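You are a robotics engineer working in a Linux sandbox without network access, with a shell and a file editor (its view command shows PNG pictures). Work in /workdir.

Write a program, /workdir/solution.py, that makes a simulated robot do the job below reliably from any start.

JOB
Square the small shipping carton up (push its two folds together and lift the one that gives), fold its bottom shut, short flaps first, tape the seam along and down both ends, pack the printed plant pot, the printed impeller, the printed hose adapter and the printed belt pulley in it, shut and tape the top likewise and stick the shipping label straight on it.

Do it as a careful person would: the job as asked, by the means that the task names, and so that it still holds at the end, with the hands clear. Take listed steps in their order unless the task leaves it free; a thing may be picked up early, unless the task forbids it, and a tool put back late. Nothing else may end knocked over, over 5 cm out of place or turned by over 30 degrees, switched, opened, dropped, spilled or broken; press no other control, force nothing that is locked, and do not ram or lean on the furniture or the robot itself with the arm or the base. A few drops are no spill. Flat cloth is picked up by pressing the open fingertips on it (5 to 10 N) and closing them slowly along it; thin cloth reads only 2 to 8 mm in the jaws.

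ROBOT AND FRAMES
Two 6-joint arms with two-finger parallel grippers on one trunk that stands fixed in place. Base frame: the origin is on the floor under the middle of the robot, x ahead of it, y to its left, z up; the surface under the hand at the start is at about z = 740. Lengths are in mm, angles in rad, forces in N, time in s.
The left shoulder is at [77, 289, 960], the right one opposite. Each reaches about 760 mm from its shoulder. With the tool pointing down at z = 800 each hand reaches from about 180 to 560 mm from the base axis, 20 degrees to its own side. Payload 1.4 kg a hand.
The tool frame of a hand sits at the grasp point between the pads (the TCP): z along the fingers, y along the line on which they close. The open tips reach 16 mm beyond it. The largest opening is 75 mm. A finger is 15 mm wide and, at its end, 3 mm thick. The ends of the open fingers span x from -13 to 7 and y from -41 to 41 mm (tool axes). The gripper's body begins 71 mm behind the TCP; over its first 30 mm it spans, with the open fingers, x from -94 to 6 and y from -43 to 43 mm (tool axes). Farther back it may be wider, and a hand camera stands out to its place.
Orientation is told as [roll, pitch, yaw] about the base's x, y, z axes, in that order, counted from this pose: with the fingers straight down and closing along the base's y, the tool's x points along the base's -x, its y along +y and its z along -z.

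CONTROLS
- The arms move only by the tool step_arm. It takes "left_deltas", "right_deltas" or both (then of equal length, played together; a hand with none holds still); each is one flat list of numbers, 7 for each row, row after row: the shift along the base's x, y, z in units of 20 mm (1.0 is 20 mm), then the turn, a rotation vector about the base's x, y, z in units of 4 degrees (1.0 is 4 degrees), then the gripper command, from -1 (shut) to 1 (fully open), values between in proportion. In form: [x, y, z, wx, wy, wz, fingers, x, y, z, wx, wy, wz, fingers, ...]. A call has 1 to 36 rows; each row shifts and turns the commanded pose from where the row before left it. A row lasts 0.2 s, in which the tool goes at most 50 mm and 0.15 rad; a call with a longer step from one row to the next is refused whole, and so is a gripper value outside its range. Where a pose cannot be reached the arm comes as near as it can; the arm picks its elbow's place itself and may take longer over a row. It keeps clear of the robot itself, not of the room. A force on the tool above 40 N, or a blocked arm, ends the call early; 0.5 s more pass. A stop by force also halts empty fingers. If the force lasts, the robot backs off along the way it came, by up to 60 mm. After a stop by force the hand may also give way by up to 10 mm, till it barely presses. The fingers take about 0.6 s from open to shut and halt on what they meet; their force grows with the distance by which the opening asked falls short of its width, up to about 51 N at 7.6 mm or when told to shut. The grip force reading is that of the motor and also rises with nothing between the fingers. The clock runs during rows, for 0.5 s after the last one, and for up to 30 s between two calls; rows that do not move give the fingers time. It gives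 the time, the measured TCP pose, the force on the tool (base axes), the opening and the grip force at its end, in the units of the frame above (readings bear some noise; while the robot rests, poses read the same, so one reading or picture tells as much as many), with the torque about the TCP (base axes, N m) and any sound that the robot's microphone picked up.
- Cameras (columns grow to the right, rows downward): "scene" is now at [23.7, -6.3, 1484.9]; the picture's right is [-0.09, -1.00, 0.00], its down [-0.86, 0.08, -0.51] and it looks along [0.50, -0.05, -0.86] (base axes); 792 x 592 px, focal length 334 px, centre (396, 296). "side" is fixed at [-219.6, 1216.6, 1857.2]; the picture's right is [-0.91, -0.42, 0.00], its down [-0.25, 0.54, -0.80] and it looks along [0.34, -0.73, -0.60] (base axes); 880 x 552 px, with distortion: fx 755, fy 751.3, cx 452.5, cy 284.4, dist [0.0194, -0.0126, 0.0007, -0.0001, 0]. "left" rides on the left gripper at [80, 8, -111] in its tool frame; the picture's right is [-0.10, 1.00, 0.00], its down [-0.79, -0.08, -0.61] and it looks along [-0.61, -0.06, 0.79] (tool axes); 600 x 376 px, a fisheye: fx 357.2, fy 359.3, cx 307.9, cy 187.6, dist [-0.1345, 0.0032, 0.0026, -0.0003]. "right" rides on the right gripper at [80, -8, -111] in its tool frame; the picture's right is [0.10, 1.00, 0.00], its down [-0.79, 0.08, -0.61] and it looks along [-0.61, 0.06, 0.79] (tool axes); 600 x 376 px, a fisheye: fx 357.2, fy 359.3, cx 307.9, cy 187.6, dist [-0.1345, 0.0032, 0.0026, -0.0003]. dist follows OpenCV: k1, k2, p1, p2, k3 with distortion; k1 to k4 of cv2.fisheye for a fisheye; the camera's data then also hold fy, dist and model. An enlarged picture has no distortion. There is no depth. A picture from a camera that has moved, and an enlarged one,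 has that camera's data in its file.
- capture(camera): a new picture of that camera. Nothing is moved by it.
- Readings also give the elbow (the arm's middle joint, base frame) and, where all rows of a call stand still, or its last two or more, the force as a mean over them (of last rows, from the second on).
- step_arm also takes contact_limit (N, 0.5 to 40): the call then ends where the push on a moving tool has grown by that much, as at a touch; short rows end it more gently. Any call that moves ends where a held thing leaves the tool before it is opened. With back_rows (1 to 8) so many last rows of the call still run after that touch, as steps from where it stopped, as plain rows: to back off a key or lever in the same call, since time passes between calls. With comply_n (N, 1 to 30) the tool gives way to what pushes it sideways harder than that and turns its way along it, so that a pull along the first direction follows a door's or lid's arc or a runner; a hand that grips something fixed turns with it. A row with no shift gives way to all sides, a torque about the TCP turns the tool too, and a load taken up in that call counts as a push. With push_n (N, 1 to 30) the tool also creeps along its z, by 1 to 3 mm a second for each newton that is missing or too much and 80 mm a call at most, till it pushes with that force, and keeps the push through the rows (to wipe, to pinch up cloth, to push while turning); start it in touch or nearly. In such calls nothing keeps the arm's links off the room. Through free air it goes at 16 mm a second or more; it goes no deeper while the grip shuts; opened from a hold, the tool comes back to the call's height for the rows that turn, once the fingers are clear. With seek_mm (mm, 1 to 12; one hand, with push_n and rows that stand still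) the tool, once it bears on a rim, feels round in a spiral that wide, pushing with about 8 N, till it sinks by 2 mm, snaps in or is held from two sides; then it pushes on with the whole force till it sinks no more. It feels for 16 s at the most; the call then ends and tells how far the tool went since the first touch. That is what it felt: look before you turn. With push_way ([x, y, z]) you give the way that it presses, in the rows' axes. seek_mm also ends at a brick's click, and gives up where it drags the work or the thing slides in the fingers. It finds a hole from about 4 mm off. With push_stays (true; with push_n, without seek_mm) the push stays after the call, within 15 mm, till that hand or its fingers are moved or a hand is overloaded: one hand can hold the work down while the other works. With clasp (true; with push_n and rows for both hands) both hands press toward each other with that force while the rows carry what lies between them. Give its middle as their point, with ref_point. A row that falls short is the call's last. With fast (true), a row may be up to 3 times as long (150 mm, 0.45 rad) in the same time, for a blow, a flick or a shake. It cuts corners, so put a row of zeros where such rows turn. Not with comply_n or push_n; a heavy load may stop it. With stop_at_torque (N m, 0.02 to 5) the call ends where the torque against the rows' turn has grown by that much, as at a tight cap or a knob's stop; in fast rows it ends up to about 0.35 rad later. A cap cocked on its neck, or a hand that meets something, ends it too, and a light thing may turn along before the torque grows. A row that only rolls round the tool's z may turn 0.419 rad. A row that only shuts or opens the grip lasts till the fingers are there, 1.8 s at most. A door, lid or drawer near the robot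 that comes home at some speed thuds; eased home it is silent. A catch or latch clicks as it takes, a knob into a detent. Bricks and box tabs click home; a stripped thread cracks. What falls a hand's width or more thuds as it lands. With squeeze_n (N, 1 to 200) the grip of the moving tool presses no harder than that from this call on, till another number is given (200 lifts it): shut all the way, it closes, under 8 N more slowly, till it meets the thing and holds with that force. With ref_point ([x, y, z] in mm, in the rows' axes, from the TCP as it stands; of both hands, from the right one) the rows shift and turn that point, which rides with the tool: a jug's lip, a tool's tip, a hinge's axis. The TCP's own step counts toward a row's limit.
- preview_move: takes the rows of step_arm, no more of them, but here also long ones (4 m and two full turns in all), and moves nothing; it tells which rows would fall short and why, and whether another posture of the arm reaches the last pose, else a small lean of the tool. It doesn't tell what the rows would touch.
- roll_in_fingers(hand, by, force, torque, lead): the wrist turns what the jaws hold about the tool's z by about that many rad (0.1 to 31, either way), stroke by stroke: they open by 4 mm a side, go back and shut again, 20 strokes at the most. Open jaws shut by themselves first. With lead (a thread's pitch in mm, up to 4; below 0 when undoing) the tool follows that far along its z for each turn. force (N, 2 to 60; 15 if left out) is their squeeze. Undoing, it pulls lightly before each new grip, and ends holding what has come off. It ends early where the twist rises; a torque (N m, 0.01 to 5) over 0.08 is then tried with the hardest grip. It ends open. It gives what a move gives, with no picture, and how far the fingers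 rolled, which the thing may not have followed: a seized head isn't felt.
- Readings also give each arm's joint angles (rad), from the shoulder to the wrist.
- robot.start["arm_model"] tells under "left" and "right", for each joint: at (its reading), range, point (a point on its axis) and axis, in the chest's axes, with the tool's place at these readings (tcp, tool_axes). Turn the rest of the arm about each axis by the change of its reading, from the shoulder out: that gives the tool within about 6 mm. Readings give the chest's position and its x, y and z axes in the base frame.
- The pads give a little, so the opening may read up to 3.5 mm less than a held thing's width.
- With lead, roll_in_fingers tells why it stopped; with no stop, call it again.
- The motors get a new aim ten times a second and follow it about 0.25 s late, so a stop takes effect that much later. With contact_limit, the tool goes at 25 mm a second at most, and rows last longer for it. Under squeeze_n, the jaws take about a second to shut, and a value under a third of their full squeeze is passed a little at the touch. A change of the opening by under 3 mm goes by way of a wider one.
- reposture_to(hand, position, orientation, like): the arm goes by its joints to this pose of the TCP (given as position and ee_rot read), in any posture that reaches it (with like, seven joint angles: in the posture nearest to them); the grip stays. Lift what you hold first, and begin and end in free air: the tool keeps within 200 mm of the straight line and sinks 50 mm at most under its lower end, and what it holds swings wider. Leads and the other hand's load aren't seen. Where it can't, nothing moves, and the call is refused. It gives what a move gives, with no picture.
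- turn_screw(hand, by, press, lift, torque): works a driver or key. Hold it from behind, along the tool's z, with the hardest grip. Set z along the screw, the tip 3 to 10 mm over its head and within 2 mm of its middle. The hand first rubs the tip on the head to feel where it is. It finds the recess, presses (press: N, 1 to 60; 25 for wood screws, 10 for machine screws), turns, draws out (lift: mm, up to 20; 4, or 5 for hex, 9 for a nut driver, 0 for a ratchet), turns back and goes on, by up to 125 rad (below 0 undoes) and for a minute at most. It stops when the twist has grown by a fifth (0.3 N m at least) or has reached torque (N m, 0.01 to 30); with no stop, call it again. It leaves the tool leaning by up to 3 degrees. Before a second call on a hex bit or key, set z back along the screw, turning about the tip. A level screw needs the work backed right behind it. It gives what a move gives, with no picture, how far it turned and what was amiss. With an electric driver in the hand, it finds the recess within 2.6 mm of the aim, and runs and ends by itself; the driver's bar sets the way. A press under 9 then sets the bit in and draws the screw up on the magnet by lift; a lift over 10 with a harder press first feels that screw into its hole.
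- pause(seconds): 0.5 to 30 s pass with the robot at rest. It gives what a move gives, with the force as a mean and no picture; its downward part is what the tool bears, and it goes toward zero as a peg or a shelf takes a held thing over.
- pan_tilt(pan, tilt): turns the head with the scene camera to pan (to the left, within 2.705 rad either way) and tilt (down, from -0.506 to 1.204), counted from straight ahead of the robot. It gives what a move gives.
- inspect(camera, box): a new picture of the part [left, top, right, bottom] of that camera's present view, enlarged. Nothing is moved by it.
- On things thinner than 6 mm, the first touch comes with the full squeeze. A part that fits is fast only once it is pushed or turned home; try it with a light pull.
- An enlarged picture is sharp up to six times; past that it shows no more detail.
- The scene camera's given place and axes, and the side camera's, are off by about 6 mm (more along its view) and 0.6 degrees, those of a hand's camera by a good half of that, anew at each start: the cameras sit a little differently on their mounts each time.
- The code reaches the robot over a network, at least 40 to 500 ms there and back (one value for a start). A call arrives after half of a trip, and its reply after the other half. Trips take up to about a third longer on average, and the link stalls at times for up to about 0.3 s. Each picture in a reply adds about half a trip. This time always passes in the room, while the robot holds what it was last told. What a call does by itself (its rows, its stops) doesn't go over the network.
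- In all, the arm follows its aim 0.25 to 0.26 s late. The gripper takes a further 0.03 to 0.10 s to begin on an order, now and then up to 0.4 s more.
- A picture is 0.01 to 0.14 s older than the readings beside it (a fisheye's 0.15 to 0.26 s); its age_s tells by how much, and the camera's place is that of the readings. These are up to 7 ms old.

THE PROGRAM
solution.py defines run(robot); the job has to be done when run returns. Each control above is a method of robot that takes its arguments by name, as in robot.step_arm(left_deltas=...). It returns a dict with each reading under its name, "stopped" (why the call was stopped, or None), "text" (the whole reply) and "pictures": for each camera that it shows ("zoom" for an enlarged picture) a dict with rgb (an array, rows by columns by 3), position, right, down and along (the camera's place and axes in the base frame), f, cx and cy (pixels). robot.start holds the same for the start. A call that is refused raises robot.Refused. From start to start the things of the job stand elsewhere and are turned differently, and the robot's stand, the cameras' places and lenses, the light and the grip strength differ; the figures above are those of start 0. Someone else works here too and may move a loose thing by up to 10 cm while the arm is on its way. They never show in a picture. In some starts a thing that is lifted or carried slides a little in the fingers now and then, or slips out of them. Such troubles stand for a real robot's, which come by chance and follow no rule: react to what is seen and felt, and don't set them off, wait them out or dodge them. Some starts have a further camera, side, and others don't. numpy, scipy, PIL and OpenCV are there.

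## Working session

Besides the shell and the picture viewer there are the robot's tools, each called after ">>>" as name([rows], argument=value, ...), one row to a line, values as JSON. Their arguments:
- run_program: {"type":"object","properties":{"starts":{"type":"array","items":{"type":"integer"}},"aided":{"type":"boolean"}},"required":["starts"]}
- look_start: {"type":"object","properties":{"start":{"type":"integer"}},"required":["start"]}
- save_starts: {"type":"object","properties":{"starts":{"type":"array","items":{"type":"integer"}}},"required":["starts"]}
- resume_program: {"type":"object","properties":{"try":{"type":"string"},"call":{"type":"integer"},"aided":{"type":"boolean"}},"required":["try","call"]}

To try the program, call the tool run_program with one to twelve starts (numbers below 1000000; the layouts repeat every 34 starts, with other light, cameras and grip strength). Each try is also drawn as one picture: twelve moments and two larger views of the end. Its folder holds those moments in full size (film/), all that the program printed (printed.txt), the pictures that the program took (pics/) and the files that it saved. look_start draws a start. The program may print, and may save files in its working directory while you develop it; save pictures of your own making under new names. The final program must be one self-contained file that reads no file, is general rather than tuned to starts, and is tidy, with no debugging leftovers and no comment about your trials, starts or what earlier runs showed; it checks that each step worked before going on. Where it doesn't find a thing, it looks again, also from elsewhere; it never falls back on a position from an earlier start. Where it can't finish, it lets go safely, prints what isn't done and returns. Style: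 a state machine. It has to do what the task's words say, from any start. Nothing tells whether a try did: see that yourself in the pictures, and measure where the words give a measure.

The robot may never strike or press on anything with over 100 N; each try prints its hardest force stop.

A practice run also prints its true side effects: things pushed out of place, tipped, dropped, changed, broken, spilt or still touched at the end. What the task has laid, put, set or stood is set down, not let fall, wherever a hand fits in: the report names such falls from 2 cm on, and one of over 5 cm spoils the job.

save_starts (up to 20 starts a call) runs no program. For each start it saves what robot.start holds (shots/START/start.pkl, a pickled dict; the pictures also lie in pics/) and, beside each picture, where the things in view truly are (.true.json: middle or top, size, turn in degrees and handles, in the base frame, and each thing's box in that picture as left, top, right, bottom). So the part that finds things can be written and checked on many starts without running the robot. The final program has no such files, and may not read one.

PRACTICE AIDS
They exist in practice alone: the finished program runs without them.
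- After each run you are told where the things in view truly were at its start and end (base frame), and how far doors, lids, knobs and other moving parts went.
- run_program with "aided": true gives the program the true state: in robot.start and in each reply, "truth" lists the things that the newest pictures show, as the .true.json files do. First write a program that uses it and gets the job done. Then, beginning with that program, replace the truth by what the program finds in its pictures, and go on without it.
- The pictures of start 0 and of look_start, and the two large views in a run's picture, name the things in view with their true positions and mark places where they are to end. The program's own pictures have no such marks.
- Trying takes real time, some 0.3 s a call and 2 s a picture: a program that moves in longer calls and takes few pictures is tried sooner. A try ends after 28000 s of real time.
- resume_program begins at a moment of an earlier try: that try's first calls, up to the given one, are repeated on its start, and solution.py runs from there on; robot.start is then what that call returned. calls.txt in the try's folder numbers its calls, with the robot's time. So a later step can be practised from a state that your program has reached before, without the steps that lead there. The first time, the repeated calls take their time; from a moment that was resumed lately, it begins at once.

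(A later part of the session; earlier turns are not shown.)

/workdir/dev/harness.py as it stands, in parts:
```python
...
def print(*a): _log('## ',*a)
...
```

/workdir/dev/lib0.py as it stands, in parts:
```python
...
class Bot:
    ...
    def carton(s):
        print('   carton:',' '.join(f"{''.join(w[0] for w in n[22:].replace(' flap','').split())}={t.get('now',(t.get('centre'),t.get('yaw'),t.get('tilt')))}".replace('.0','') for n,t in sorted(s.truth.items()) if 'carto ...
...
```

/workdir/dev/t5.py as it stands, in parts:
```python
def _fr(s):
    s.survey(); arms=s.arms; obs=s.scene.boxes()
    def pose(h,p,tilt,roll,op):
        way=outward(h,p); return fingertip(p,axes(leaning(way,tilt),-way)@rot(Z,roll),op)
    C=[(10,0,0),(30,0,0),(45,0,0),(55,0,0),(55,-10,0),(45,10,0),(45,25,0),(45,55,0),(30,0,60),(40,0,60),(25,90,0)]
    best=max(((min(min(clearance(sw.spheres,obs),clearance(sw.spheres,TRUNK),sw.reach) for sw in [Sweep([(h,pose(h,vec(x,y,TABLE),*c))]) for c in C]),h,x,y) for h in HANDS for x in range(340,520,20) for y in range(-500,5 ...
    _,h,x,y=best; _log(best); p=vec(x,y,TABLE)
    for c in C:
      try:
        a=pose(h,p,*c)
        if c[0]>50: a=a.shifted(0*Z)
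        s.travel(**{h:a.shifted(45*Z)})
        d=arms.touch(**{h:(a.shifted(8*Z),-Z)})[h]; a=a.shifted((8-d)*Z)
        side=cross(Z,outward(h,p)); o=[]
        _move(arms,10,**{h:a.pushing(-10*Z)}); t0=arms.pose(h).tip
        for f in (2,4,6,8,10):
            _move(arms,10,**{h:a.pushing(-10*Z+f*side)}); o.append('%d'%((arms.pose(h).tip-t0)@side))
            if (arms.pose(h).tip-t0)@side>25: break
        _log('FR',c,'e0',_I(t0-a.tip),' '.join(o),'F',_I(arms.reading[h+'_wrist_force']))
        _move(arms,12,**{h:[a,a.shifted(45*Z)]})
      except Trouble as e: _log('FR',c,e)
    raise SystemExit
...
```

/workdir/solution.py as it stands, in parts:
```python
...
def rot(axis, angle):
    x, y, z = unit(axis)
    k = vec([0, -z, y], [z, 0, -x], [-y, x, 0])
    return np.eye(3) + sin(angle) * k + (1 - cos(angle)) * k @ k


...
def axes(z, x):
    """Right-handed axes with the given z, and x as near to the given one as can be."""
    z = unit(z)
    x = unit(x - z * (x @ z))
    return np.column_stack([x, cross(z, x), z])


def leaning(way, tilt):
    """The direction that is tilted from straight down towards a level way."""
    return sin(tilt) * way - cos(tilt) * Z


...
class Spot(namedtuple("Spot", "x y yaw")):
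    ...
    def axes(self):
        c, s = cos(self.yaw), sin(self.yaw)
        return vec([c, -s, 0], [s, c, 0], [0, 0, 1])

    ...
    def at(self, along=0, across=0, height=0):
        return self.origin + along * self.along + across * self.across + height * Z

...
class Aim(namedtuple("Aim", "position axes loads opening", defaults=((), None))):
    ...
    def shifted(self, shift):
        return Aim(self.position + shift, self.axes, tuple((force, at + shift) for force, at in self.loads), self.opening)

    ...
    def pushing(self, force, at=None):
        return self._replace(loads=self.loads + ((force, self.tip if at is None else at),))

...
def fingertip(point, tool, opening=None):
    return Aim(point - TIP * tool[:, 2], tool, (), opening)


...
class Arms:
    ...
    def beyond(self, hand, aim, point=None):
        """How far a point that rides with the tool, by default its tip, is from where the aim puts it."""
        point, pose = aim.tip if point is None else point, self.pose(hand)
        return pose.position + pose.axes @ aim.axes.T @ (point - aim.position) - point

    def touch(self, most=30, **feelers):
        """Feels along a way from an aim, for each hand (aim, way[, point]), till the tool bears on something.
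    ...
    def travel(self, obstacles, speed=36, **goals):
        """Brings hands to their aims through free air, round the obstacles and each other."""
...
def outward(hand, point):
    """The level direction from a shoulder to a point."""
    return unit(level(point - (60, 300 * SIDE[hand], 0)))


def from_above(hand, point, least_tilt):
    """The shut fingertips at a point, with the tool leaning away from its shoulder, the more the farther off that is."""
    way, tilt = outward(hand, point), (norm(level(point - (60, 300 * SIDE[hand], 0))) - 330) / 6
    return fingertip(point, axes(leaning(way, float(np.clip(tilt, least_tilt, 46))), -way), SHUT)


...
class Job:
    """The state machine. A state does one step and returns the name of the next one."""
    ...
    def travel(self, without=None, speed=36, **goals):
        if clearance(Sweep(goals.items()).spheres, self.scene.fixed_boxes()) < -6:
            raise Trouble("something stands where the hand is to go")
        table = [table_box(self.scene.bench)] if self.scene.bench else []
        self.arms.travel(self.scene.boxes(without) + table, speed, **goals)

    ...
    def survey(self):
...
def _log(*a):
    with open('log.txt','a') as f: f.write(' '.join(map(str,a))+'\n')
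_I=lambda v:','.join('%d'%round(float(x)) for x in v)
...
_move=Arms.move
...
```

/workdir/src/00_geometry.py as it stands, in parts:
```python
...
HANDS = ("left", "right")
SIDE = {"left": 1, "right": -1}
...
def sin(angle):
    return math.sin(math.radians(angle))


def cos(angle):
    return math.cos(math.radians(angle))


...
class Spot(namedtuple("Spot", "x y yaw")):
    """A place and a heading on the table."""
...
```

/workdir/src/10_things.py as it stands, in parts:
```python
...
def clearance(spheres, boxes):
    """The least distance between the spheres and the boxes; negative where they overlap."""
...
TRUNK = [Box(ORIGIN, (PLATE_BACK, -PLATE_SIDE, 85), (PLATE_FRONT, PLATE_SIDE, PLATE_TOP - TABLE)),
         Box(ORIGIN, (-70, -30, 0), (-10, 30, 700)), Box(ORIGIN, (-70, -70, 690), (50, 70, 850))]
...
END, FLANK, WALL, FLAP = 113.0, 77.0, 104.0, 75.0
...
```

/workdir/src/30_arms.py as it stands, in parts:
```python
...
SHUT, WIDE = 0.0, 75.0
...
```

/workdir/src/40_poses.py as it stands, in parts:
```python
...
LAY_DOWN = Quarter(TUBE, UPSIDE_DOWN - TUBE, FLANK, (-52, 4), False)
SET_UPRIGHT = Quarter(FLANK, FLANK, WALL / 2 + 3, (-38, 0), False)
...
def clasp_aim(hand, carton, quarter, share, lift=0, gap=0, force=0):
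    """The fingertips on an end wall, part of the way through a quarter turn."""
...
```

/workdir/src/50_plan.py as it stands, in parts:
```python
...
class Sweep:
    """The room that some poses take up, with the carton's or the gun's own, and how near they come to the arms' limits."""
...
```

```bash
cd /workdir && sed -i 's/^def _fr(s):/def _fr(self):\n    s=self/' dev/t5.py && ./mk none; echo 'exec(open("/workdir/dev/t5.py").read(),globals())' >> solution.py; tail -3 solution.py; cat mk lg sm; cat src/50_plan.py
```

```text
05:26:41
    e=s.beyond(h,s.aim[h]); _rs(s,h); _log('   > resync',h,_I(e),'->',_I(s.beyond(h,s.aim[h])),s.reading['text'][:60].replace('\n',' '))
Arms.resync=_lrs
exec(open("/workdir/dev/t5.py").read(),globals())
#!/bin/bash
# mk [stop_state] [patch code]   dev build;   mk final   plain build
cd /workdir
if [ "$1" = final ]; then cat src/*.py > solution.py; else
(cat src/*.py; echo; echo "_STOP='$1'"; echo "_PATCH='''$2 '''"; echo "_JOBLINE=$(grep -n '    def run(self)' src/60_job.py | cut -d: -f1)"; cat dev/harness.py) > solution.py; fi
python3 -m py_compile solution.py && python3 -m pyflakes solution.py 2>/dev/null | grep -v '_R\b' | head; date +%T
#!/bin/bash
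# lg run_number [start] [from pattern]
for d in /workdir/runs/$1_*${2}; do echo "=== $d"; grep -v '^  File\|^    \s*[~^a-zJ]' $d/log.txt | sed -n "/${3:-.}/,\$p" | cut -c1-190; done
#!/bin/bash
# sm run...   one-line-per-state summary
for r in "$@"; do for d in /workdir/runs/${r}_*; do echo "=== $(basename $d): $(grep -o '^== [a-zA-Z_]*' $d/log.txt | cut -c4- | sed 's/fold_short_flaps/S/;s/fold_long_flaps/L/;s/make_room/mr/;s/survey/sv/;s/turn_over/to/;s/stand_up/su/;s/fetch_gun/fg/;s/check_tape/ct/;s/spread_flaps/sp/;s/return_gun/rg/;s/fetch_label/fl/;s/stick_label/sl/;s/smooth_label/sm/;s/recover/!/' | tr '\n' ' ')"
awk '/^#[0-9]/{n=$1} /^## |Error|stopped in/{print "    " n, substr($0,1,150)}' $d/log.txt | head -${N:-7}; done; done
# ---------------------------------------------------------------- where to work

class Sweep:
    """The room that some poses take up, with the carton's or the gun's own, and how near they come to the arms' limits."""

    def __init__(self, poses, *clouds):
        self.reach, spheres = 999, []
        for hand, aim, *burden in poses:
            q, spare = joints(hand, aim)
            self.reach = min(self.reach, spare)
            spheres.append(arm_spheres(hand, q, aim.opening or SHUT, *burden))
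        self.spheres = np.vstack(spheres + list(clouds))

    def cost(self, obstacles, room=22, trunk_room=14):
        return shortfall(self.reach, 35) + shortfall(clearance(self.spheres, TRUNK), trunk_room) + shortfall(clearance(self.spheres, obstacles), room)


def shortfall(value, wanted):
    return max(0, wanted - value) ** 2


def cheapest(cost, candidates):
    costs = [cost(candidate) for candidate in candidates]
    return candidates[int(np.argmin(costs))], min(costs)


def squaring_sweep(flat):
    poses = [("left", pin_aim(flat, -140, 0))] + [("right", fold_aim(flat, angle)) for angle in (30, 90, 135)]
    poses += [("right", fold_aim(flat, 0, 163)), ("right", hold_aim(flat, 5))] + [(hand, clasp_aim(hand, flat, STAND_UP, 0, 0, 20)) for hand in HANDS]
    leaning_wall = [cloud(flat, (END + rise, -TUBE, rise), (END + rise, TUBE, rise)) for rise in (25, 50, 75, 105)]
    return Sweep(poses, cloud(flat, FLAT_LOW, FLAT_HIGH), *leaning_wall)


def square_on_sweep(carton):
    poses = [("left", pinch_aim(carton, top, opening=50).back(back)) for top in (UPRIGHT, UPSIDE_DOWN) for back in (0, 60)]
    for hand in HANDS:
        poses += [(hand, clasp_aim(hand, carton, quarter, share, lift, gap)) for quarter in (STAND_UP, LAY_DOWN, SET_UPRIGHT)
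                  for share, lift, gap in ((0, 0, 22), (.4, 15, 0), (1, 15, 0), (1, 0, 22)) if share > .5 or not quarter.limp]
        poses += [(hand, short_flap_aim(hand, carton, UPSIDE_DOWN, angle)) for angle in (0, 160)]
    poses += [(part.hand, slot_aim(part, carton, SLOTS[part].entry, 0, height)) for part in (ADAPTER, POT) for height in (75, 200)]
    return Sweep(poses, cloud(carton, (-END, -TUBE, 0), (END, TUBE, 2 * FLANK)))


def taping_sweep(carton):
    poses = [(hand, slide_aim(hand, carton, UPSIDE_DOWN + 30)) for hand in HANDS]
    for top in (UPRIGHT, UPSIDE_DOWN):
        poses += [("left", pinch_aim(carton, top, 66)), ("left", straddle_aim(carton, top, 90, 80)), ("left", steady_aim(carton, top))]
        poses += [("right", roller_aim(carton, REVERSED_GRIP, along, top + up, pitch), gun_burden(REVERSED_GRIP))
                  for along, up, pitch in ((-145, -50, -15), (-135, 20, -15), (98, 7, 15), (124, -50, 52), (150, 40, 40))]
    return Sweep(poses, cloud(carton, (-END, -FLANK, 0), (END, FLANK, UPSIDE_DOWN)))


def gun_sweep(gun, grips):
    poses = [("right", gun_grip_aim(gun, grip, lift, 56)) for grip in grips for lift in (0, 70)]
    return Sweep(poses, gun.put(GUN_SPHERES + vec(0, 0, GUN_HALF, 0)))


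def best_gun_grip(spots, obstacles):
    """The plain grip that suits the gun at all of some spots."""
    return PLAIN_GRIPS[cheapest(lambda tilt: tilt + sum(gun_sweep(spot, [PLAIN_GRIPS[tilt]]).cost(obstacles) for spot in spots), list(PLAIN_GRIPS))[0]]


def part_sweep(hand, part, spot, way, tilt):
    aim = part_aim(part, spot, way, tilt, opening=WIDE)
    return Sweep([(hand, aim), (hand, aim.shifted(70 * Z))])


def best_grasp(hand, part, spot, tilts, obstacles):
    """The way and tilt for picking up a part, and what they cost."""
    natural = azimuth(outward(hand, spot.origin))

    def cost(choice):
        return part_sweep(hand, part, spot, heading(natural + choice[0]), choice[1]).cost(obstacles, 16, 30) + (choice[0] / 20) ** 2 + choice[1] / 5

    (turn, tilt), least = cheapest(cost, [(turn, tilt) for turn in range(-105, 106, 15) for tilt in tilts])
    return heading(natural + turn), tilt, least


def best_label_grip(label, obstacles):
    """The angle to the label's length and the tilt at which the left hand takes it best."""
    def cost(choice):
        grip = label_aim(label, LABEL_HEIGHT, *choice, opening=36)
        poses = [("left", aim) for aim in (grip, grip.back(40), grip.shifted(70 * label.along + 60 * Z))]
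        return Sweep(poses).cost(obstacles, 10, 30) + (choice[0] / 3) ** 2 + (choice[1] / 2) ** 2

    return cheapest(cost, [(skew, tilt) for skew in range(-50, 51, 5) for tilt in (10, 20, 30, 40, 50)])[0]


class Plan:
    """Spots for squaring the carton, for two-handed work, for taping, and for laying the gun down in between."""

    def __init__(self, scene):
        self.scene = scene
        self.fixed = scene.fixed_boxes()
        self.parts = [part_box(part, spot) for part, spot in scene.parts.items()]
        self.parked = []
        self.grips = (best_gun_grip([scene.gun], self.fixed), REVERSED_GRIP)
        self.square_on = self.station(square_on_sweep, SQUARE_ON, Spot(425, 0, 0), FLANK + 15)
        self.taping = self.station(taping_sweep, ASLANT, Spot(450, -80, 0), 130)
        turned = [cloud(self.square_on.towards(self.taping, share), (-END, -FLANK, 0), (END, FLANK, 10)) for share in (.3, .6)]
        later = [square_on_sweep(self.square_on).spheres, taping_sweep(self.taping).spheres, *turned]
        for _ in range(2):              # these two spots vie for the room on the right
            self.squaring = self.station(squaring_sweep, SQUARE_ON, scene.carton, 135)
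            if self.squaring_cost(scene.carton) < self.squaring_cost(self.squaring) + 60:
                self.squaring = scene.carton
            dragged = [cloud(scene.carton.towards(self.squaring, share), FLAT_LOW, FLAT_HIGH) for share in np.linspace(0, 1, 6)]
            self.work = np.vstack([squaring_sweep(self.squaring).spheres, *dragged, *later])
            self.parking = self.parking_spot()
            self.parked = gun_boxes(self.parking)
        self.busy = np.vstack([self.work, gun_sweep(self.parking, self.grips).spheres, gun_sweep(scene.gun, self.grips[:1]).spheres])

    def inland(self, point):
        """How far a point lies behind the table's front edge."""
        return (point - self.scene.bench.origin) @ self.scene.bench.along

    def in_the_way(self, spheres, room=14):
        return sum(120 for box in self.parts if clearance(spheres, [box]) < room)

    def station_cost(self, sweep_of, spot, inland):
        sweep = sweep_of(spot)
        return sweep.cost(self.fixed) + shortfall(clearance(sweep.spheres, self.parked), 22) + self.in_the_way(sweep.spheres) \
            + 3 * shortfall(self.inland(spot.origin), inland)

    def squaring_cost(self, flat):
        return self.station_cost(squaring_sweep, flat, 135) + shortfall(8, abs(wrap(flat.yaw - SQUARE_ON)))

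    def station(self, sweep_of, yaw, liked, inland):
        def cost(spot):
            return self.station_cost(sweep_of, spot, inland) + (spot.off(liked)[0] / 12) ** 2

        best = cheapest(cost, [Spot(x, y, yaw) for x in range(390, 520, 30) for y in range(-180, 121, 40)])[0]
        return cheapest(cost, [Spot(best.x + x, best.y + y, yaw) for x in range(-20, 21, 8) for y in (-20, 0, 20)])[0]

    def parking_cost(self, gun):
        if min(self.inland(gun.at(along)) for along in (-130, 130)) < 25 or clearance(gun.put(GUN_SPHERES + vec(0, 0, GUN_HALF, 0)), self.fixed) < 5:
            return 1e6
        sweep = gun_sweep(gun, self.grips)
        carton = Box(self.taping, (-END, -FLANK, 0), (END, FLANK, UPSIDE_DOWN))
        room = clearance(self.work, gun_boxes(gun))
        return sweep.cost(self.fixed + [carton]) + self.in_the_way(sweep.spheres, 28) + shortfall(room, 22) + 2000 * (room < 3)

    def parking_spot(self):
        spots = [Spot(x, y, yaw) for x in range(260, 621, 45) for y in range(-540, -259, 45) for yaw in (*range(-130, -50, 15), *range(45, 125, 15))]
        best = cheapest(self.parking_cost, spots)[0]
        return cheapest(self.parking_cost, [Spot(best.x + x, best.y + y, best.yaw + yaw) for x in range(-24, 25, 12)
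                                            for y in range(-24, 25, 12) for yaw in (-7, 0, 7)])[0]

    def part_cost(self, part, spot):
        """How badly a part at a spot hinders the work, or is out of reach when its turn comes."""
        others = [part_box(other, at) for other, at in self.scene.parts.items() if other != part]
        carton = Box(self.square_on, (-END - 35, -FLANK, 0), (END + 35, FLANK, UPSIDE_DOWN))
        grasp = best_grasp(part.hand, part, spot, (SLOTS[part].tilt,), self.fixed + others + self.parked + [carton])[2]
        return grasp + 4 * shortfall(clearance(self.busy, [part_box(part, spot)]), 16)

    def better_spot(self, part):
        """The hand that should move a part before the work begins, and to which spot; that is None where it can stay."""
        spot, bench = self.scene.parts[part], self.scene.bench
        present = self.part_cost(part, spot)
        if present < 200:
            return part.hand, None
        now = self.scene.boxes(without=part)
        grasps = {hand: best_grasp(hand, part, spot, TILTS, now) for hand in HANDS}
        hand = min(HANDS, key=lambda side: grasps[side][2] + 400 * (side != part.hand))
        spots = [Spot(*bench.at(ahead, right)[:2], 0) for ahead in range(42, 400, 28) for right in range(20, 960, 28)]
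        spots = [s for s in spots if clearance(np.r_[s.at(0, 0, 20), 27][None], now) > 14
                 and all(190 < norm(level(s.origin - (60, 300 * SIDE[side], 0))) < (560 if side == part.hand else 645) for side in (hand, part.hand))]
        spots = sorted(spots, key=lambda s: 4 * shortfall(clearance(self.busy, [part_box(part, s)]), 25) + s.off(spot)[0] / 10)[:36]
        if not spots:
            return hand, None
        best, cost = cheapest(lambda s: self.part_cost(part, s) + best_grasp(hand, part, s, grasps[hand][1:2], now)[2] + s.off(spot)[0] / 10, spots)
        return hand, best if cost < present - 40 else None


class Scene:
    """Where the things are, as last seen or left."""

    def __init__(self):
        self.bench = self.board = self.feeder = self.gun = self.carton = None
        self.carton_size = (FLAT_LOW, FLAT_HIGH)
        self.parts = {}

    def fixed_boxes(self, without=None):
        boxes = room_boxes(self.bench) if self.bench else []
        boxes += [board_box(self.board)] if self.board else []
        return boxes + (feeder_boxes(self.feeder) if self.feeder and without != "feeder" else [])

    def boxes(self, without=None):
        boxes = self.fixed_boxes(without) + [part_box(part, spot) for part, spot in self.parts.items() if part != without]
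        boxes += gun_boxes(self.gun) if self.gun and without != "gun" else []
        return boxes + ([Box(self.carton, *self.carton_size)] if self.carton and without != "carton" else [])
```

>>> run_program(starts=[3], aided=true)

```text
start 3: the program ran to its end; ended at 152 s after 102 calls; force stops 3, the hardest at 42 N; side effects: none; picture: runs/084_start3/film.png
truly, at the start (base frame, mm): small shipping carton middle [519.0, 15.0, 742.0], turned -102.0 degrees; printed plant pot middle [420.0, 312.0, 764.0], turned 91.0 degrees; small shipping carton inside top [476.0, 24.0, 818.0], turned -102.0 degrees; printed impeller middle [529.0, 199.0, 753.0], turned 3.0 degrees; printed hose adapter middle [406.0, -279.0, 759.0], turned 134.0 degrees; printed belt pulley middle [431.0, -377.0, 751.0], turned -23.0 degrees; shipping label middle [636.0, 269.0, 815.0], turned -54.0 degrees; steel thumb nut middle [450.0, 600.0, 749.0], turned -90.0 degrees; small shipping carton back bottom flap middle [402.0, -114.0, 751.0], turned to 0.0 degrees (shut 90.0, open 0.0); cooling duct middle [455.0, 482.0, 750.0], turned -90.0 degrees; small shipping carton right bottom flap middle [399.0, -149.0, 744.0], turned to -0.0 degrees (shut 90.0, open 0.0); small shipping carton back wall middle [489.0, -132.0, 751.0], turned to 178.0 degrees (shut 90.0, open 0.0); small shipping carton front bottom flap middle [432.0, 33.0, 742.0], turned to 0.0 degrees (shut 90.0, open 0.0); silicone heater cover middle [540.0, 470.0, 751.0], turned -90.0 degrees; small shipping carton left bottom flap middle [443.0, 67.0, 748.0], turned to 0.0 degrees (shut 90.0, open 0.0); small shipping carton back top flap middle [576.0, -150.0, 751.0], turned to 0.0 degrees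 (shut 90.0, open 0.0)
truly, at the end (base frame, mm): small shipping carton middle [519.0, 15.0, 742.0], turned -102.0 degrees; printed plant pot middle [420.0, 312.0, 764.0], turned 91.0 degrees; small shipping carton inside top [476.0, 24.0, 818.0], turned -102.0 degrees; printed impeller middle [529.0, 199.0, 753.0], turned 3.0 degrees; printed hose adapter middle [406.0, -279.0, 759.0], turned 134.0 degrees; printed belt pulley middle [431.0, -377.0, 751.0], turned -23.0 degrees; shipping label middle [636.0, 269.0, 815.0], turned -54.0 degrees; small shipping carton left bottom flap middle [443.0, 67.0, 748.0], turned to 0.0 degrees (shut 90.0, open 0.0); small shipping carton front bottom flap middle [432.0, 33.0, 742.0], turned to 0.0 degrees (shut 90.0, open 0.0); small shipping carton left wall middle [526.0, 49.0, 748.0], turned to 2.0 degrees (shut 90.0, open 0.0); small shipping carton left top flap middle [610.0, 32.0, 748.0], turned to 0.0 degrees (shut 90.0, open 0.0); label feeder middle [657.0, 284.0, 777.0], turned -54.0 degrees; small shipping carton front top flap middle [606.0, -3.0, 742.0], turned to 0.0 degrees (shut 90.0, open 0.0); cooling duct middle [455.0, 482.0, 750.0], turned -90.0 degrees; small shipping carton back bottom flap middle [402.0, -114.0, 751.0], turned to 0.0 degrees (shut 90.0, open 0.0); silicone heater cover middle [540.0, 470.0, 751.0], turned -90.0 degrees
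truly, parts that move: small shipping carton back bottom flap turns from 90 (shut) to 0 (open) degrees: 0 at the start, 0 to 0 on the way, 0 at the end; small shipping carton right bottom flap turns from 90 (shut) to 0 (open) degrees: -0 at the start, -0 to -0 on the way, -0 at the end; small shipping carton back wall turns from 90 (shut) to 0 (open) degrees: 178 at the start, 178 to 178 on the way, 178 at the end; small shipping carton front bottom flap turns from 90 (shut) to 0 (open) degrees: 0 at the start, 0 to 0 on the way, 0 at the end; small shipping carton left bottom flap turns from 90 (shut) to 0 (open) degrees: 0 at the start, 0 to 0 on the way, 0 at the end; small shipping carton back top flap turns from 90 (shut) to 0 (open) degrees: 0 at the start, 0 to 0 on the way, 0 at the end; small shipping carton left wall turns from 90 (shut) to 0 (open) degrees: 2 at the start, 2 to 2 on the way, 2 at the end; small shipping carton left top flap turns from 90 (shut) to 0 (open) degrees: 0 at the start, 0 to 0 on the way, 0 at the end
```

```bash
cd /workdir && ./lg 084 "" | grep "FR\|(" | grep -v "^#"
```

```text
(29.04369864499577, 'left', 400, 200)
FR (10, 0, 0) e0 0,1,0 1 2 3 3 7 F -1,-9,8
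FR (30, 0, 0) e0 -1,0,0 1 2 2 3 4 F -4,-10,8
   ! stopped in row 2 (left hand): the force on the tool passed its limit at 40 N (the readings are from after the stop); the commanded pose is now the measured one
FR (45, 0, 0) the move ended early: stopped in row 2 (left hand): the force on the tool passed its limit at 40 N (the readings are from after the stop); the commanded pose is now the measure
   ! stopped in row 1 (left hand): the arm was blocked (hand on something outside); the commanded pose is now the measured one
FR (55, 0, 0) the move ended early: stopped in row 1 (left hand): the arm was blocked (hand on something outside); the commanded pose is now the measured one
FR (55, -10, 0) e0 -6,9,-2 2 3 3 4 4 F -13,-8,20
   ! stopped in row 2 (left hand): the force on the tool passed its limit at 42 N (the readings are from after the stop); the commanded pose is now the measured one
FR (45, 10, 0) the move ended early: stopped in row 2 (left hand): the force on the tool passed its limit at 42 N (the readings are from after the stop); the commanded pose is now the measur
FR (45, 25, 0) e0 -6,2,-2 1 2 3 3 4 F -10,-8,18
   ! stopped in row 1 (left hand): the force on the tool passed its limit at 40 N (the readings are from after the stop); the commanded pose is now the measured one
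FR (45, 55, 0) the move ended early: stopped in row 1 (left hand): the force on the tool passed its limit at 40 N (the readings are from after the stop); the commanded pose is now the measur
FR (30, 0, 60) e0 -1,0,-1 1 3 3 4 4 F -4,-8,10
FR (40, 0, 60) e0 -1,1,-1 1 3 4 4 5 F -5,-6,11
FR (25, 90, 0) e0 0,1,-1 0 2 2 3 3 F -7,-7,13
```

```bash
cd /workdir && ./lg 081 start2 "== tape call" | grep -v "reach_rou\|resync" | sed 's/ [bflr][btw]=.*//' | head -50; cat dev/t3.py dev/t4.py
```

```text
=== /workdir/runs/081_start2
== tape call 128
   > fit_carton #129 439,-75,136 [] q0.96 | C 382,-135,866 y-43.0 t90 in 435,-80,911
   > find_gun #130 545,-407,44 | None
   > find_gun #131 547,-407,43 | None
   > refine_gun #134 543,-403,45 from 547,-407,43 | 545,-408,769 y43.0 t0
   > refine_gun #141 545,-403,44 from 544,-405,43 | 545,-408,769 y43.0 t0
#144 282s take_gun:310 fin |r 531,-444,754 e-1,0,1 F-2,0,-1 w21.9
#145 285s take_gun:315 tak |r 529,-443,825 e0,0,-2 F-1,0,-6 w21.9
#147 294s tape:658 tra |r 626,-225,1044 e0,1,8 F1,1,-1 w21.9
   > refine_grip #149 [ 0.  -3.8  0. ]
#150 297s tape:661 tap |r 608,-208,1038 e0,0,4 F6,-1,-3 w21.9
   ! heard: rip
#151 300s tape:662 pre |l 383,-32,917 e1,5,-5 F-4,3,17 w59.7 |r 599,-202,1039 e-3,-1,5 F-2,-5,-5 w21.9
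   ! heard: rip
#152 302s tape:662 pre |l 383,-32,917 e1,5,-5 F-3,3,17 w59.7 |r 599,-202,1067 e-2,-2,-2 F9,-5,-6 w21.9
#153 306s tape:663 tap |l 381,-30,916 e-1,7,-6 F1,0,18 w59.7 |r 606,-207,1077 e0,0,7 F-3,1,-5 w21.9
#154 308s tape:664 tap |r 584,-187,1111 e-1,-3,5 F5,0,-2 w21.9
   ! heard: rip
#155 311s tape:665 pre |r 585,-190,1088 e-2,-8,-10 F2,0,4 w21.9
#156 312s tape:665 pre |r 586,-189,1088 e0,-5,-1 F4,0,6 w21.9
   ! heard: rip, rip
#157 315s tape:665 pre |r 548,-150,1091 e16,-11,0 F3,-1,5 w21.9
#158 319s tape:667 tap |l 353,-8,988 e0,2,-2 F5,-6,2 w59.7
#159 322s tape:668 tra |l 392,299,1220 e-2,-1,0 F2,0,5 w59.7
   ! heard: rip, rip, rip
#160 327s tape:669 pre |r 454,-62,1105 e6,-7,0 F1,-1,3 w21.9
   ! heard: rip, rip
#161 332s tape:669 pre |r 371,13,1100 e-1,-7,2 F0,-4,2 w21.9
   ! heard: rip, rip
#162 336s tape:669 pre |r 307,72,1074 e0,-10,2 F2,0,7 w21.9
#163 341s tape:671 tap |r 252,128,1024 e-1,-1,6 F1,-1,-2 w21.9
#164 345s tape:672 tra |l 443,-15,953 e-1,2,3 F-6,4,-1 w0.0
#165 347s tape:673 tou |l 445,-41,920 e-2,0,6 F0,0,1 w0.0
#166 348s tape:673 tou |l 446,-42,917 e-1,-1,8 F-2,3,2 w0.0
#167 351s tape:675 tap |l 442,-38,913 e-5,3,-4 F0,-1,14 w0.0 |r 256,123,1020 e-3,-3,2 F-1,3,-4 w21.9
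   ! heard: rip
#168 353s tape:676 pre |l 436,-38,913 e-11,3,-4 F2,-1,13 w0.0 |r 270,107,1016 e3,-22,6 F-4,7,-5 w21.9
#169 355s tape:676 pre |l 436,-38,913 e-11,3,-4 F1,-2,13 w0.0 |r 281,95,1015 e2,-21,4 F-4,5,-3 w21.9
##  tape: the roller did not bear on the carton
== recover call 169
#171 360s draw_back:116 dra |l 431,-32,960 e-4,-1,-4 F5,-2,0 w0.0
#172 362s draw_back:116 dra |r 284,72,1062 e0,-3,0 F2,0,-6 w21.9
   ! heard: snap
#174 374s lay_gun:319 tra |r 529,-446,826 e2,-2,6 F-11,7,-4 w21.9
#175 375s lay_gun:320 lay |r 530,-446,771 e4,-1,7 F7,-4,-5 w21.9
#176 377s lay_gun:321 lay |r 530,-447,757 e4,-2,7 F0,-1,-4 w21.9
#177 379s lay_gun:323 lay |r 529,-447,755 e2,-2,7 F6,-3,3 w21.9
#178 380s lay_gun:324 fin |r 528,-447,752 e1,-2,4 F-1,0,1 w55.8
#179 382s lay_gun:325 lay |r 523,-444,824 e-3,1,-5 F-8,4,-2 w55.8
def _tr(tag):
    job.eyes.close_up(job.scene.carton.at(0,0,120),330); T=_R.fresh; N='small shipping carton'
    _log('   > T',tag,'#%d'%_R.n,_I(T[N]['centre']),T[N].get('yaw'),T[N].get('tilt'),'in',N+' inside' in T and _I(T[N+' inside']['top']),[t['now'] for n,t in sorted(T.items()) if n.startswith(N) and 'now' in t and ('right wall' in n or 'left wall' in n)][:1],
         [_I(job.arms.pose(h).tip)+' e'+_I(job.arms.beyond(h,job.arms.aim[h])) for h in HANDS])
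_mv=Arms.move
_EV=int(globals().get('_EV',99))
def _m(*a,**k):
    L=[v for v in k.values() if isinstance(v,list)]
    n=len(L[0]) if L else 1
    if _sys._getframe(1).f_code.co_name!='carry_carton': return _mv(*a,**k)
    for i in range(0,n,_EV):
        _move(*a,**{h:(v[i:i+_EV] if isinstance(v,list) else v) for h,v in k.items()}); _tr(str(i))
Arms.move=_m
_su=Job.stand_up
def _test(s):
    _su(s); _tr('rest'); raise SystemExit
Job.stand_up=_test
_mv=Arms.move; _on=[0]
def _m(s,*a,**k):
    _mv(s,*a,**k)
    if _sys._getframe(1).f_code.co_name=='touch' and 'left' in k: _on[0]=1
    if _on[0]:
        job.eyes.close_up(job.scene.carton.at(40,0,120),330); _log('   > T #%d'%_R.n,_tc(_R))
Arms.move=_m
```

```bash
cd /workdir && cat > dev/t5.py <<'E'
def _fr(self):
    s=self
    s.survey(); arms=s.arms; flat=s.scene.carton; h='left'
    def pose(h,p,tilt,roll,op):
        way=outward(h,p); return fingertip(p,axes(leaning(way,tilt),-way)@rot(Z,roll),op)
    C=[(20,0,0),(35,0,0),(42,0,0),(40,10,0),(40,30,0),(40,55,0),(40,-55,0),(35,0,60),(30,90,0),(45,90,0)]
    anchor=from_above('right',flat.at(-170,0,11),20); s.travel(right=anchor.shifted(40*Z))
    d=arms.touch(right=(anchor.shifted(5*Z),-Z))['right']; anchor=anchor.shifted((5-d)*Z).pushing(-15*Z); _move(arms,8,right=anchor)
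    p=flat.at(40,0,11); side=flat.along
    for c in C:
      try:
        a=pose(h,p,*c)
        s.travel(**{h:a.shifted(45*Z)})
        d=arms.touch(**{h:(a.shifted(8*Z),-Z)})[h]; a=a.shifted((8-d)*Z); o=[]
        _move(arms,10,**{h:a.pushing(-10*Z)}); t0=arms.pose(h).tip
        for f in (2,4,6,8,10):
            _move(arms,10,**{h:a.pushing(-10*Z-f*side)}); o.append('%d'%((arms.pose(h).tip-t0)@-side))
            if (arms.pose(h).tip-t0)@-side>14: break
        _log('FR',c,'e0',_I(t0-a.tip),' '.join(o),'F',_I(arms.reading[h+'_wrist_force']),'anchor',_I(arms.beyond('right',anchor)))
        _move(arms,12,**{h:[a,a.shifted(45*Z)]})
      except Trouble as e: _log('FR',c,e)
    raise SystemExit
Job.run=_fr
E
./mk none; echo 'exec(open("/workdir/dev/t5.py").read(),globals())' >> solution.py
```

```text
05:30:01
```

>>> run_program(starts=[3], aided=true)

```text
start 3: the program ran to its end; ended at 168 s after 97 calls; force stops 0; side effects: order box back is still touched; picture: runs/085_start3/film.png
truly, at the start (base frame, mm): small shipping carton middle [519.0, 15.0, 742.0], turned -102.0 degrees; printed plant pot middle [420.0, 312.0, 764.0], turned 91.0 degrees; small shipping carton inside top [476.0, 24.0, 818.0], turned -102.0 degrees; printed impeller middle [529.0, 199.0, 753.0], turned 3.0 degrees; printed hose adapter middle [406.0, -279.0, 759.0], turned 134.0 degrees; printed belt pulley middle [431.0, -377.0, 751.0], turned -23.0 degrees; shipping label middle [636.0, 269.0, 815.0], turned -54.0 degrees; steel thumb nut middle [450.0, 600.0, 749.0], turned -90.0 degrees; small shipping carton back bottom flap middle [402.0, -114.0, 751.0], turned to 0.0 degrees (shut 90.0, open 0.0); cooling duct middle [455.0, 482.0,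 750.0], turned -90.0 degrees; small shipping carton right bottom flap middle [399.0, -149.0, 744.0], turned to -0.0 degrees (shut 90.0, open 0.0); small shipping carton back wall middle [489.0, -132.0, 751.0], turned to 178.0 degrees (shut 90.0, open 0.0); small shipping carton front bottom flap middle [432.0, 33.0, 742.0], turned to 0.0 degrees (shut 90.0, open 0.0); silicone heater cover middle [540.0, 470.0, 751.0], turned -90.0 degrees; small shipping carton left bottom flap middle [443.0, 67.0, 748.0], turned to 0.0 degrees (shut 90.0, open 0.0); small shipping carton back top flap middle [576.0, -150.0, 751.0], turned to 0.0 degrees (shut 90.0, open 0.0)
truly, at the end (base frame, mm): small shipping carton middle [530.0, 0.0, 742.0], turned -106.0 degrees; printed plant pot middle [420.0, 312.0, 764.0], turned 91.0 degrees; small shipping carton inside top [487.0, 11.0, 819.0], turned -106.0 degrees; printed impeller middle [529.0, 199.0, 753.0], turned 3.0 degrees; printed hose adapter middle [406.0, -279.0, 759.0], turned 134.0 degrees; printed belt pulley middle [431.0, -377.0, 751.0], turned -23.0 degrees; shipping label middle [636.0, 269.0, 815.0], turned -54.0 degrees; small shipping carton back wall middle [489.0, -145.0, 751.0], turned to 178.0 degrees (shut 90.0, open 0.0); small shipping carton left wall middle [539.0, 33.0, 749.0], turned to 2.0 degrees (shut 90.0, open 0.0); small shipping carton left bottom flap middle [457.0, 56.0, 748.0], turned to 0.0 degrees (shut 90.0, open 0.0); small shipping carton front bottom flap middle [444.0, 23.0, 742.0], turned to 0.1 degrees (shut 90.0, open 0.0); small shipping carton right bottom flap middle [398.0, -156.0, 744.0], turned to 0.0 degrees (shut 90.0, open 0.0); small shipping carton back bottom flap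 middle [404.0, -121.0, 751.0], turned to 0.0 degrees (shut 90.0, open 0.0); small shipping carton back top flap middle [575.0, -169.0, 751.0], turned to 0.0 degrees (shut 90.0, open 0.0); small shipping carton left top flap middle [621.0, 11.0, 748.0], turned to 0.0 degrees (shut 90.0, open 0.0); small shipping carton front top flap middle [615.0, -24.0, 742.0], turned to 0.0 degrees (shut 90.0, open 0.0)
truly, parts that move: small shipping carton back bottom flap turns from 90 (shut) to 0 (open) degrees: 0 at the start, 0 to 0 on the way, 0 at the end; small shipping carton right bottom flap turns from 90 (shut) to 0 (open) degrees: -0 at the start, -0 to 0.1 on the way, 0 at the end; small shipping carton back wall turns from 90 (shut) to 0 (open) degrees: 178 at the start, 178 to 178 on the way, 178 at the end; small shipping carton front bottom flap turns from 90 (shut) to 0 (open) degrees: 0 at the start, 0 to 0.1 on the way, 0.1 at the end; small shipping carton left bottom flap turns from 90 (shut) to 0 (open) degrees: 0 at the start, 0 to 0 on the way, 0 at the end; small shipping carton back top flap turns from 90 (shut) to 0 (open) degrees: 0 at the start, 0 to 0 on the way, 0 at the end; small shipping carton front top flap turns from 90 (shut) to 0 (open) degrees: 0 at the start, 0 to 0.1 on the way, 0 at the end; small shipping carton left wall turns from 90 (shut) to 0 (open) degrees: 2 at the start, 2 to 2 on the way, 2 at the end
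```

```bash
cd /workdir && ./lg 085 "" | grep "FR\|(" | grep -v "^#"
```

```text
FR (20, 0, 0) e0 0,1,-4 1 2 2 8 22 F -6,10,10 anchor -1,-1,-1
FR (35, 0, 0) e0 -1,-1,-2 2 2 3 8 20 F 2,6,7 anchor -1,-2,-2
FR (42, 0, 0) e0 0,-1,-5 1 2 3 8 19 F 2,4,8 anchor -1,-2,-2
FR (40, 10, 0) e0 2,0,-3 1 2 3 10 21 F 4,6,8 anchor -1,-3,-2
FR (40, 30, 0) e0 2,-1,-3 1 2 3 12 23 F 5,4,6 anchor -1,-3,-2
   ! stopped in row 8 (left hand): the arm was blocked (hand on something outside); the commanded pose is now the measured one
FR (40, 55, 0) the move ended early: stopped in row 8 (left hand): the arm was blocked (hand on something outside); the commanded pose is now the measured one
FR (40, -55, 0) e0 -1,3,-3 6 18 F 0,0,11 anchor 4,-3,2
FR (35, 0, 60) e0 -4,0,-2 2 3 5 8 17 F 1,8,11 anchor 3,-7,2
FR (30, 90, 0) e0 -2,1,-2 3 4 5 6 15 F -1,10,10 anchor 2,-8,2
   ! stopped in row 9 (left hand): the arm was blocked; the commanded pose is now the measured one
FR (45, 90, 0) the move ended early: stopped in row 9 (left hand): the arm was blocked; the commanded pose is now the measured one
```

```bash
cd /workdir && cat dev/lib.py | head -20; cat > /tmp/a.py <<'E'
exec(open('/workdir/dev/lib.py').read())
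def ca(hand, carton, quarter, share, lift, gap, slant, t0, t1, r0, r1, axle, force=7):
    inward, turn = -SIDE[hand] * carton.along, rot(carton.along, 90 * share)
    tilt, roll = t0+(t1-t0)*share, r0+(r1-r0)*share
    tool = axes(cos(slant) * leaning(carton.across, tilt) + sin(slant) * inward, inward) @ rot(Z, SIDE[hand] * roll)
    height = quarter.beyond * sin(90 * share) + quarter.below * cos(90 * share) + lift
    point = carton.at(SIDE[hand] * (END + gap), 0, height) + turn @ (axle[0] * carton.across + axle[1] * Z)
    return fingertip(point, tool, SHUT).pushing(force * inward)
for q,name in ((LAY_DOWN,'LAY'),(SET_UPRIGHT,'SET')):
  res=[]
  for slant in (47,52,57):
    for t0 in (20,30,40,50):
      for t1 in (-25,-10,5):
        for r0 in (0,15,30):
          for r1 in (0,15,30):
            R=T=999
            for x in (425,445):
              for y in (-25,0,25):
                c=Spot(x,y,90)
                aims=[(h,ca(h,c,q,sh,l,g,slant,t0,t1,r0,r1,q.axle)) for h in HANDS for sh,l,g in ((0,0,22),(0,0,0),(.4,15,0),(1,15,0),(1,0,22))]
                sw=Sweep(aims); R=min(R,sw.reach); T=min(T,clearance(sw.spheres,TRUNK))
            res.append((min(R-10,T),round(R),round(T),slant,t0,t1,r0,r1))
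  res.sort(reverse=True); print(name,[r[1:] for r in res[:12]])
  R=T=999
  for x in (425,445):
    for y in (-25,0,25):
      c=Spot(x,y,90); sw=Sweep([(h,clasp_aim(h,c,q,sh,l,g)) for h in HANDS for sh,l,g in ((0,0,22),(0,0,0),(.4,15,0),(1,15,0),(1,0,22))]); R=min(R,sw.reach); T=min(T,clearance(sw.spheres,TRUNK))
  print('now',R,T)
E
python3 /tmp/a.py
```

```text
import sys,glob,json,time,os,pickle
exec(compile(''.join(open(f).read() for f in sorted(glob.glob('/workdir/src/*.py'))),'src','exec'))
np.set_printoptions(precision=1,suppress=True,linewidth=170,legacy='1.25') if np.__version__>='2' else np.set_printoptions(precision=1,suppress=True,linewidth=170)
def load(f):
    f=f[:-4] if f.endswith('.png') else f
    p={k:(np.array(v) if isinstance(v,list) else v) for k,v in json.load(open(f+'.json')).items()}
    p['rgb']=cv2.imread(f+'.png')[...,::-1]; return p
def draw(v,bodies,im=None):
    im=np.clip(v.rgb[...,::-1]*1.3,0,255).astype(np.uint8).copy() if im is None else im
    for b in bodies: cv2.polylines(im,[cv2.convexHull((v.pixels(b)*16).astype(np.int32))],True,(255,255,0),1,cv2.LINE_AA,4)
    return im
LAY [(112, 73, 47, 30, 5, 30, 15), (112, 73, 47, 20, 5, 30, 15), (108, 73, 47, 30, 5, 15, 15), (107, 73, 47, 20, 5, 15, 15), (97, 73, 47, 40, 5, 30, 15), (90, 73, 47, 40, 5, 15, 15), (127, 73, 47, 20, 5, 30, 30), (120, 73, 47, 30, 5, 30, 30), (109, 73, 47, 30, 5, 15, 30), (107, 73, 47, 20, 5, 15, 30), (97, 73, 47, 40, 5, 30, 30), (90, 73, 47, 40, 5, 15, 30)]
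now 79.91570352100084 62.28246390165472
SET [(112, 71, 47, 30, 5, 30, 15), (112, 71, 47, 20, 5, 30, 15), (109, 71, 47, 30, 5, 15, 15), (108, 71, 47, 20, 5, 15, 15), (103, 71, 47, 40, 5, 30, 15), (98, 71, 47, 40, 5, 15, 15), (85, 71, 47, 50, 5, 30, 15), (83, 71, 47, 50, 5, 15, 15), (137, 70, 47, 20, 5, 30, 30), (125, 70, 47, 30, 5, 30, 30), (111, 70, 47, 30, 5, 15, 30), (108, 70, 47, 20, 5, 15, 30)]
now 85.91304682382761 64.41227544745254
```

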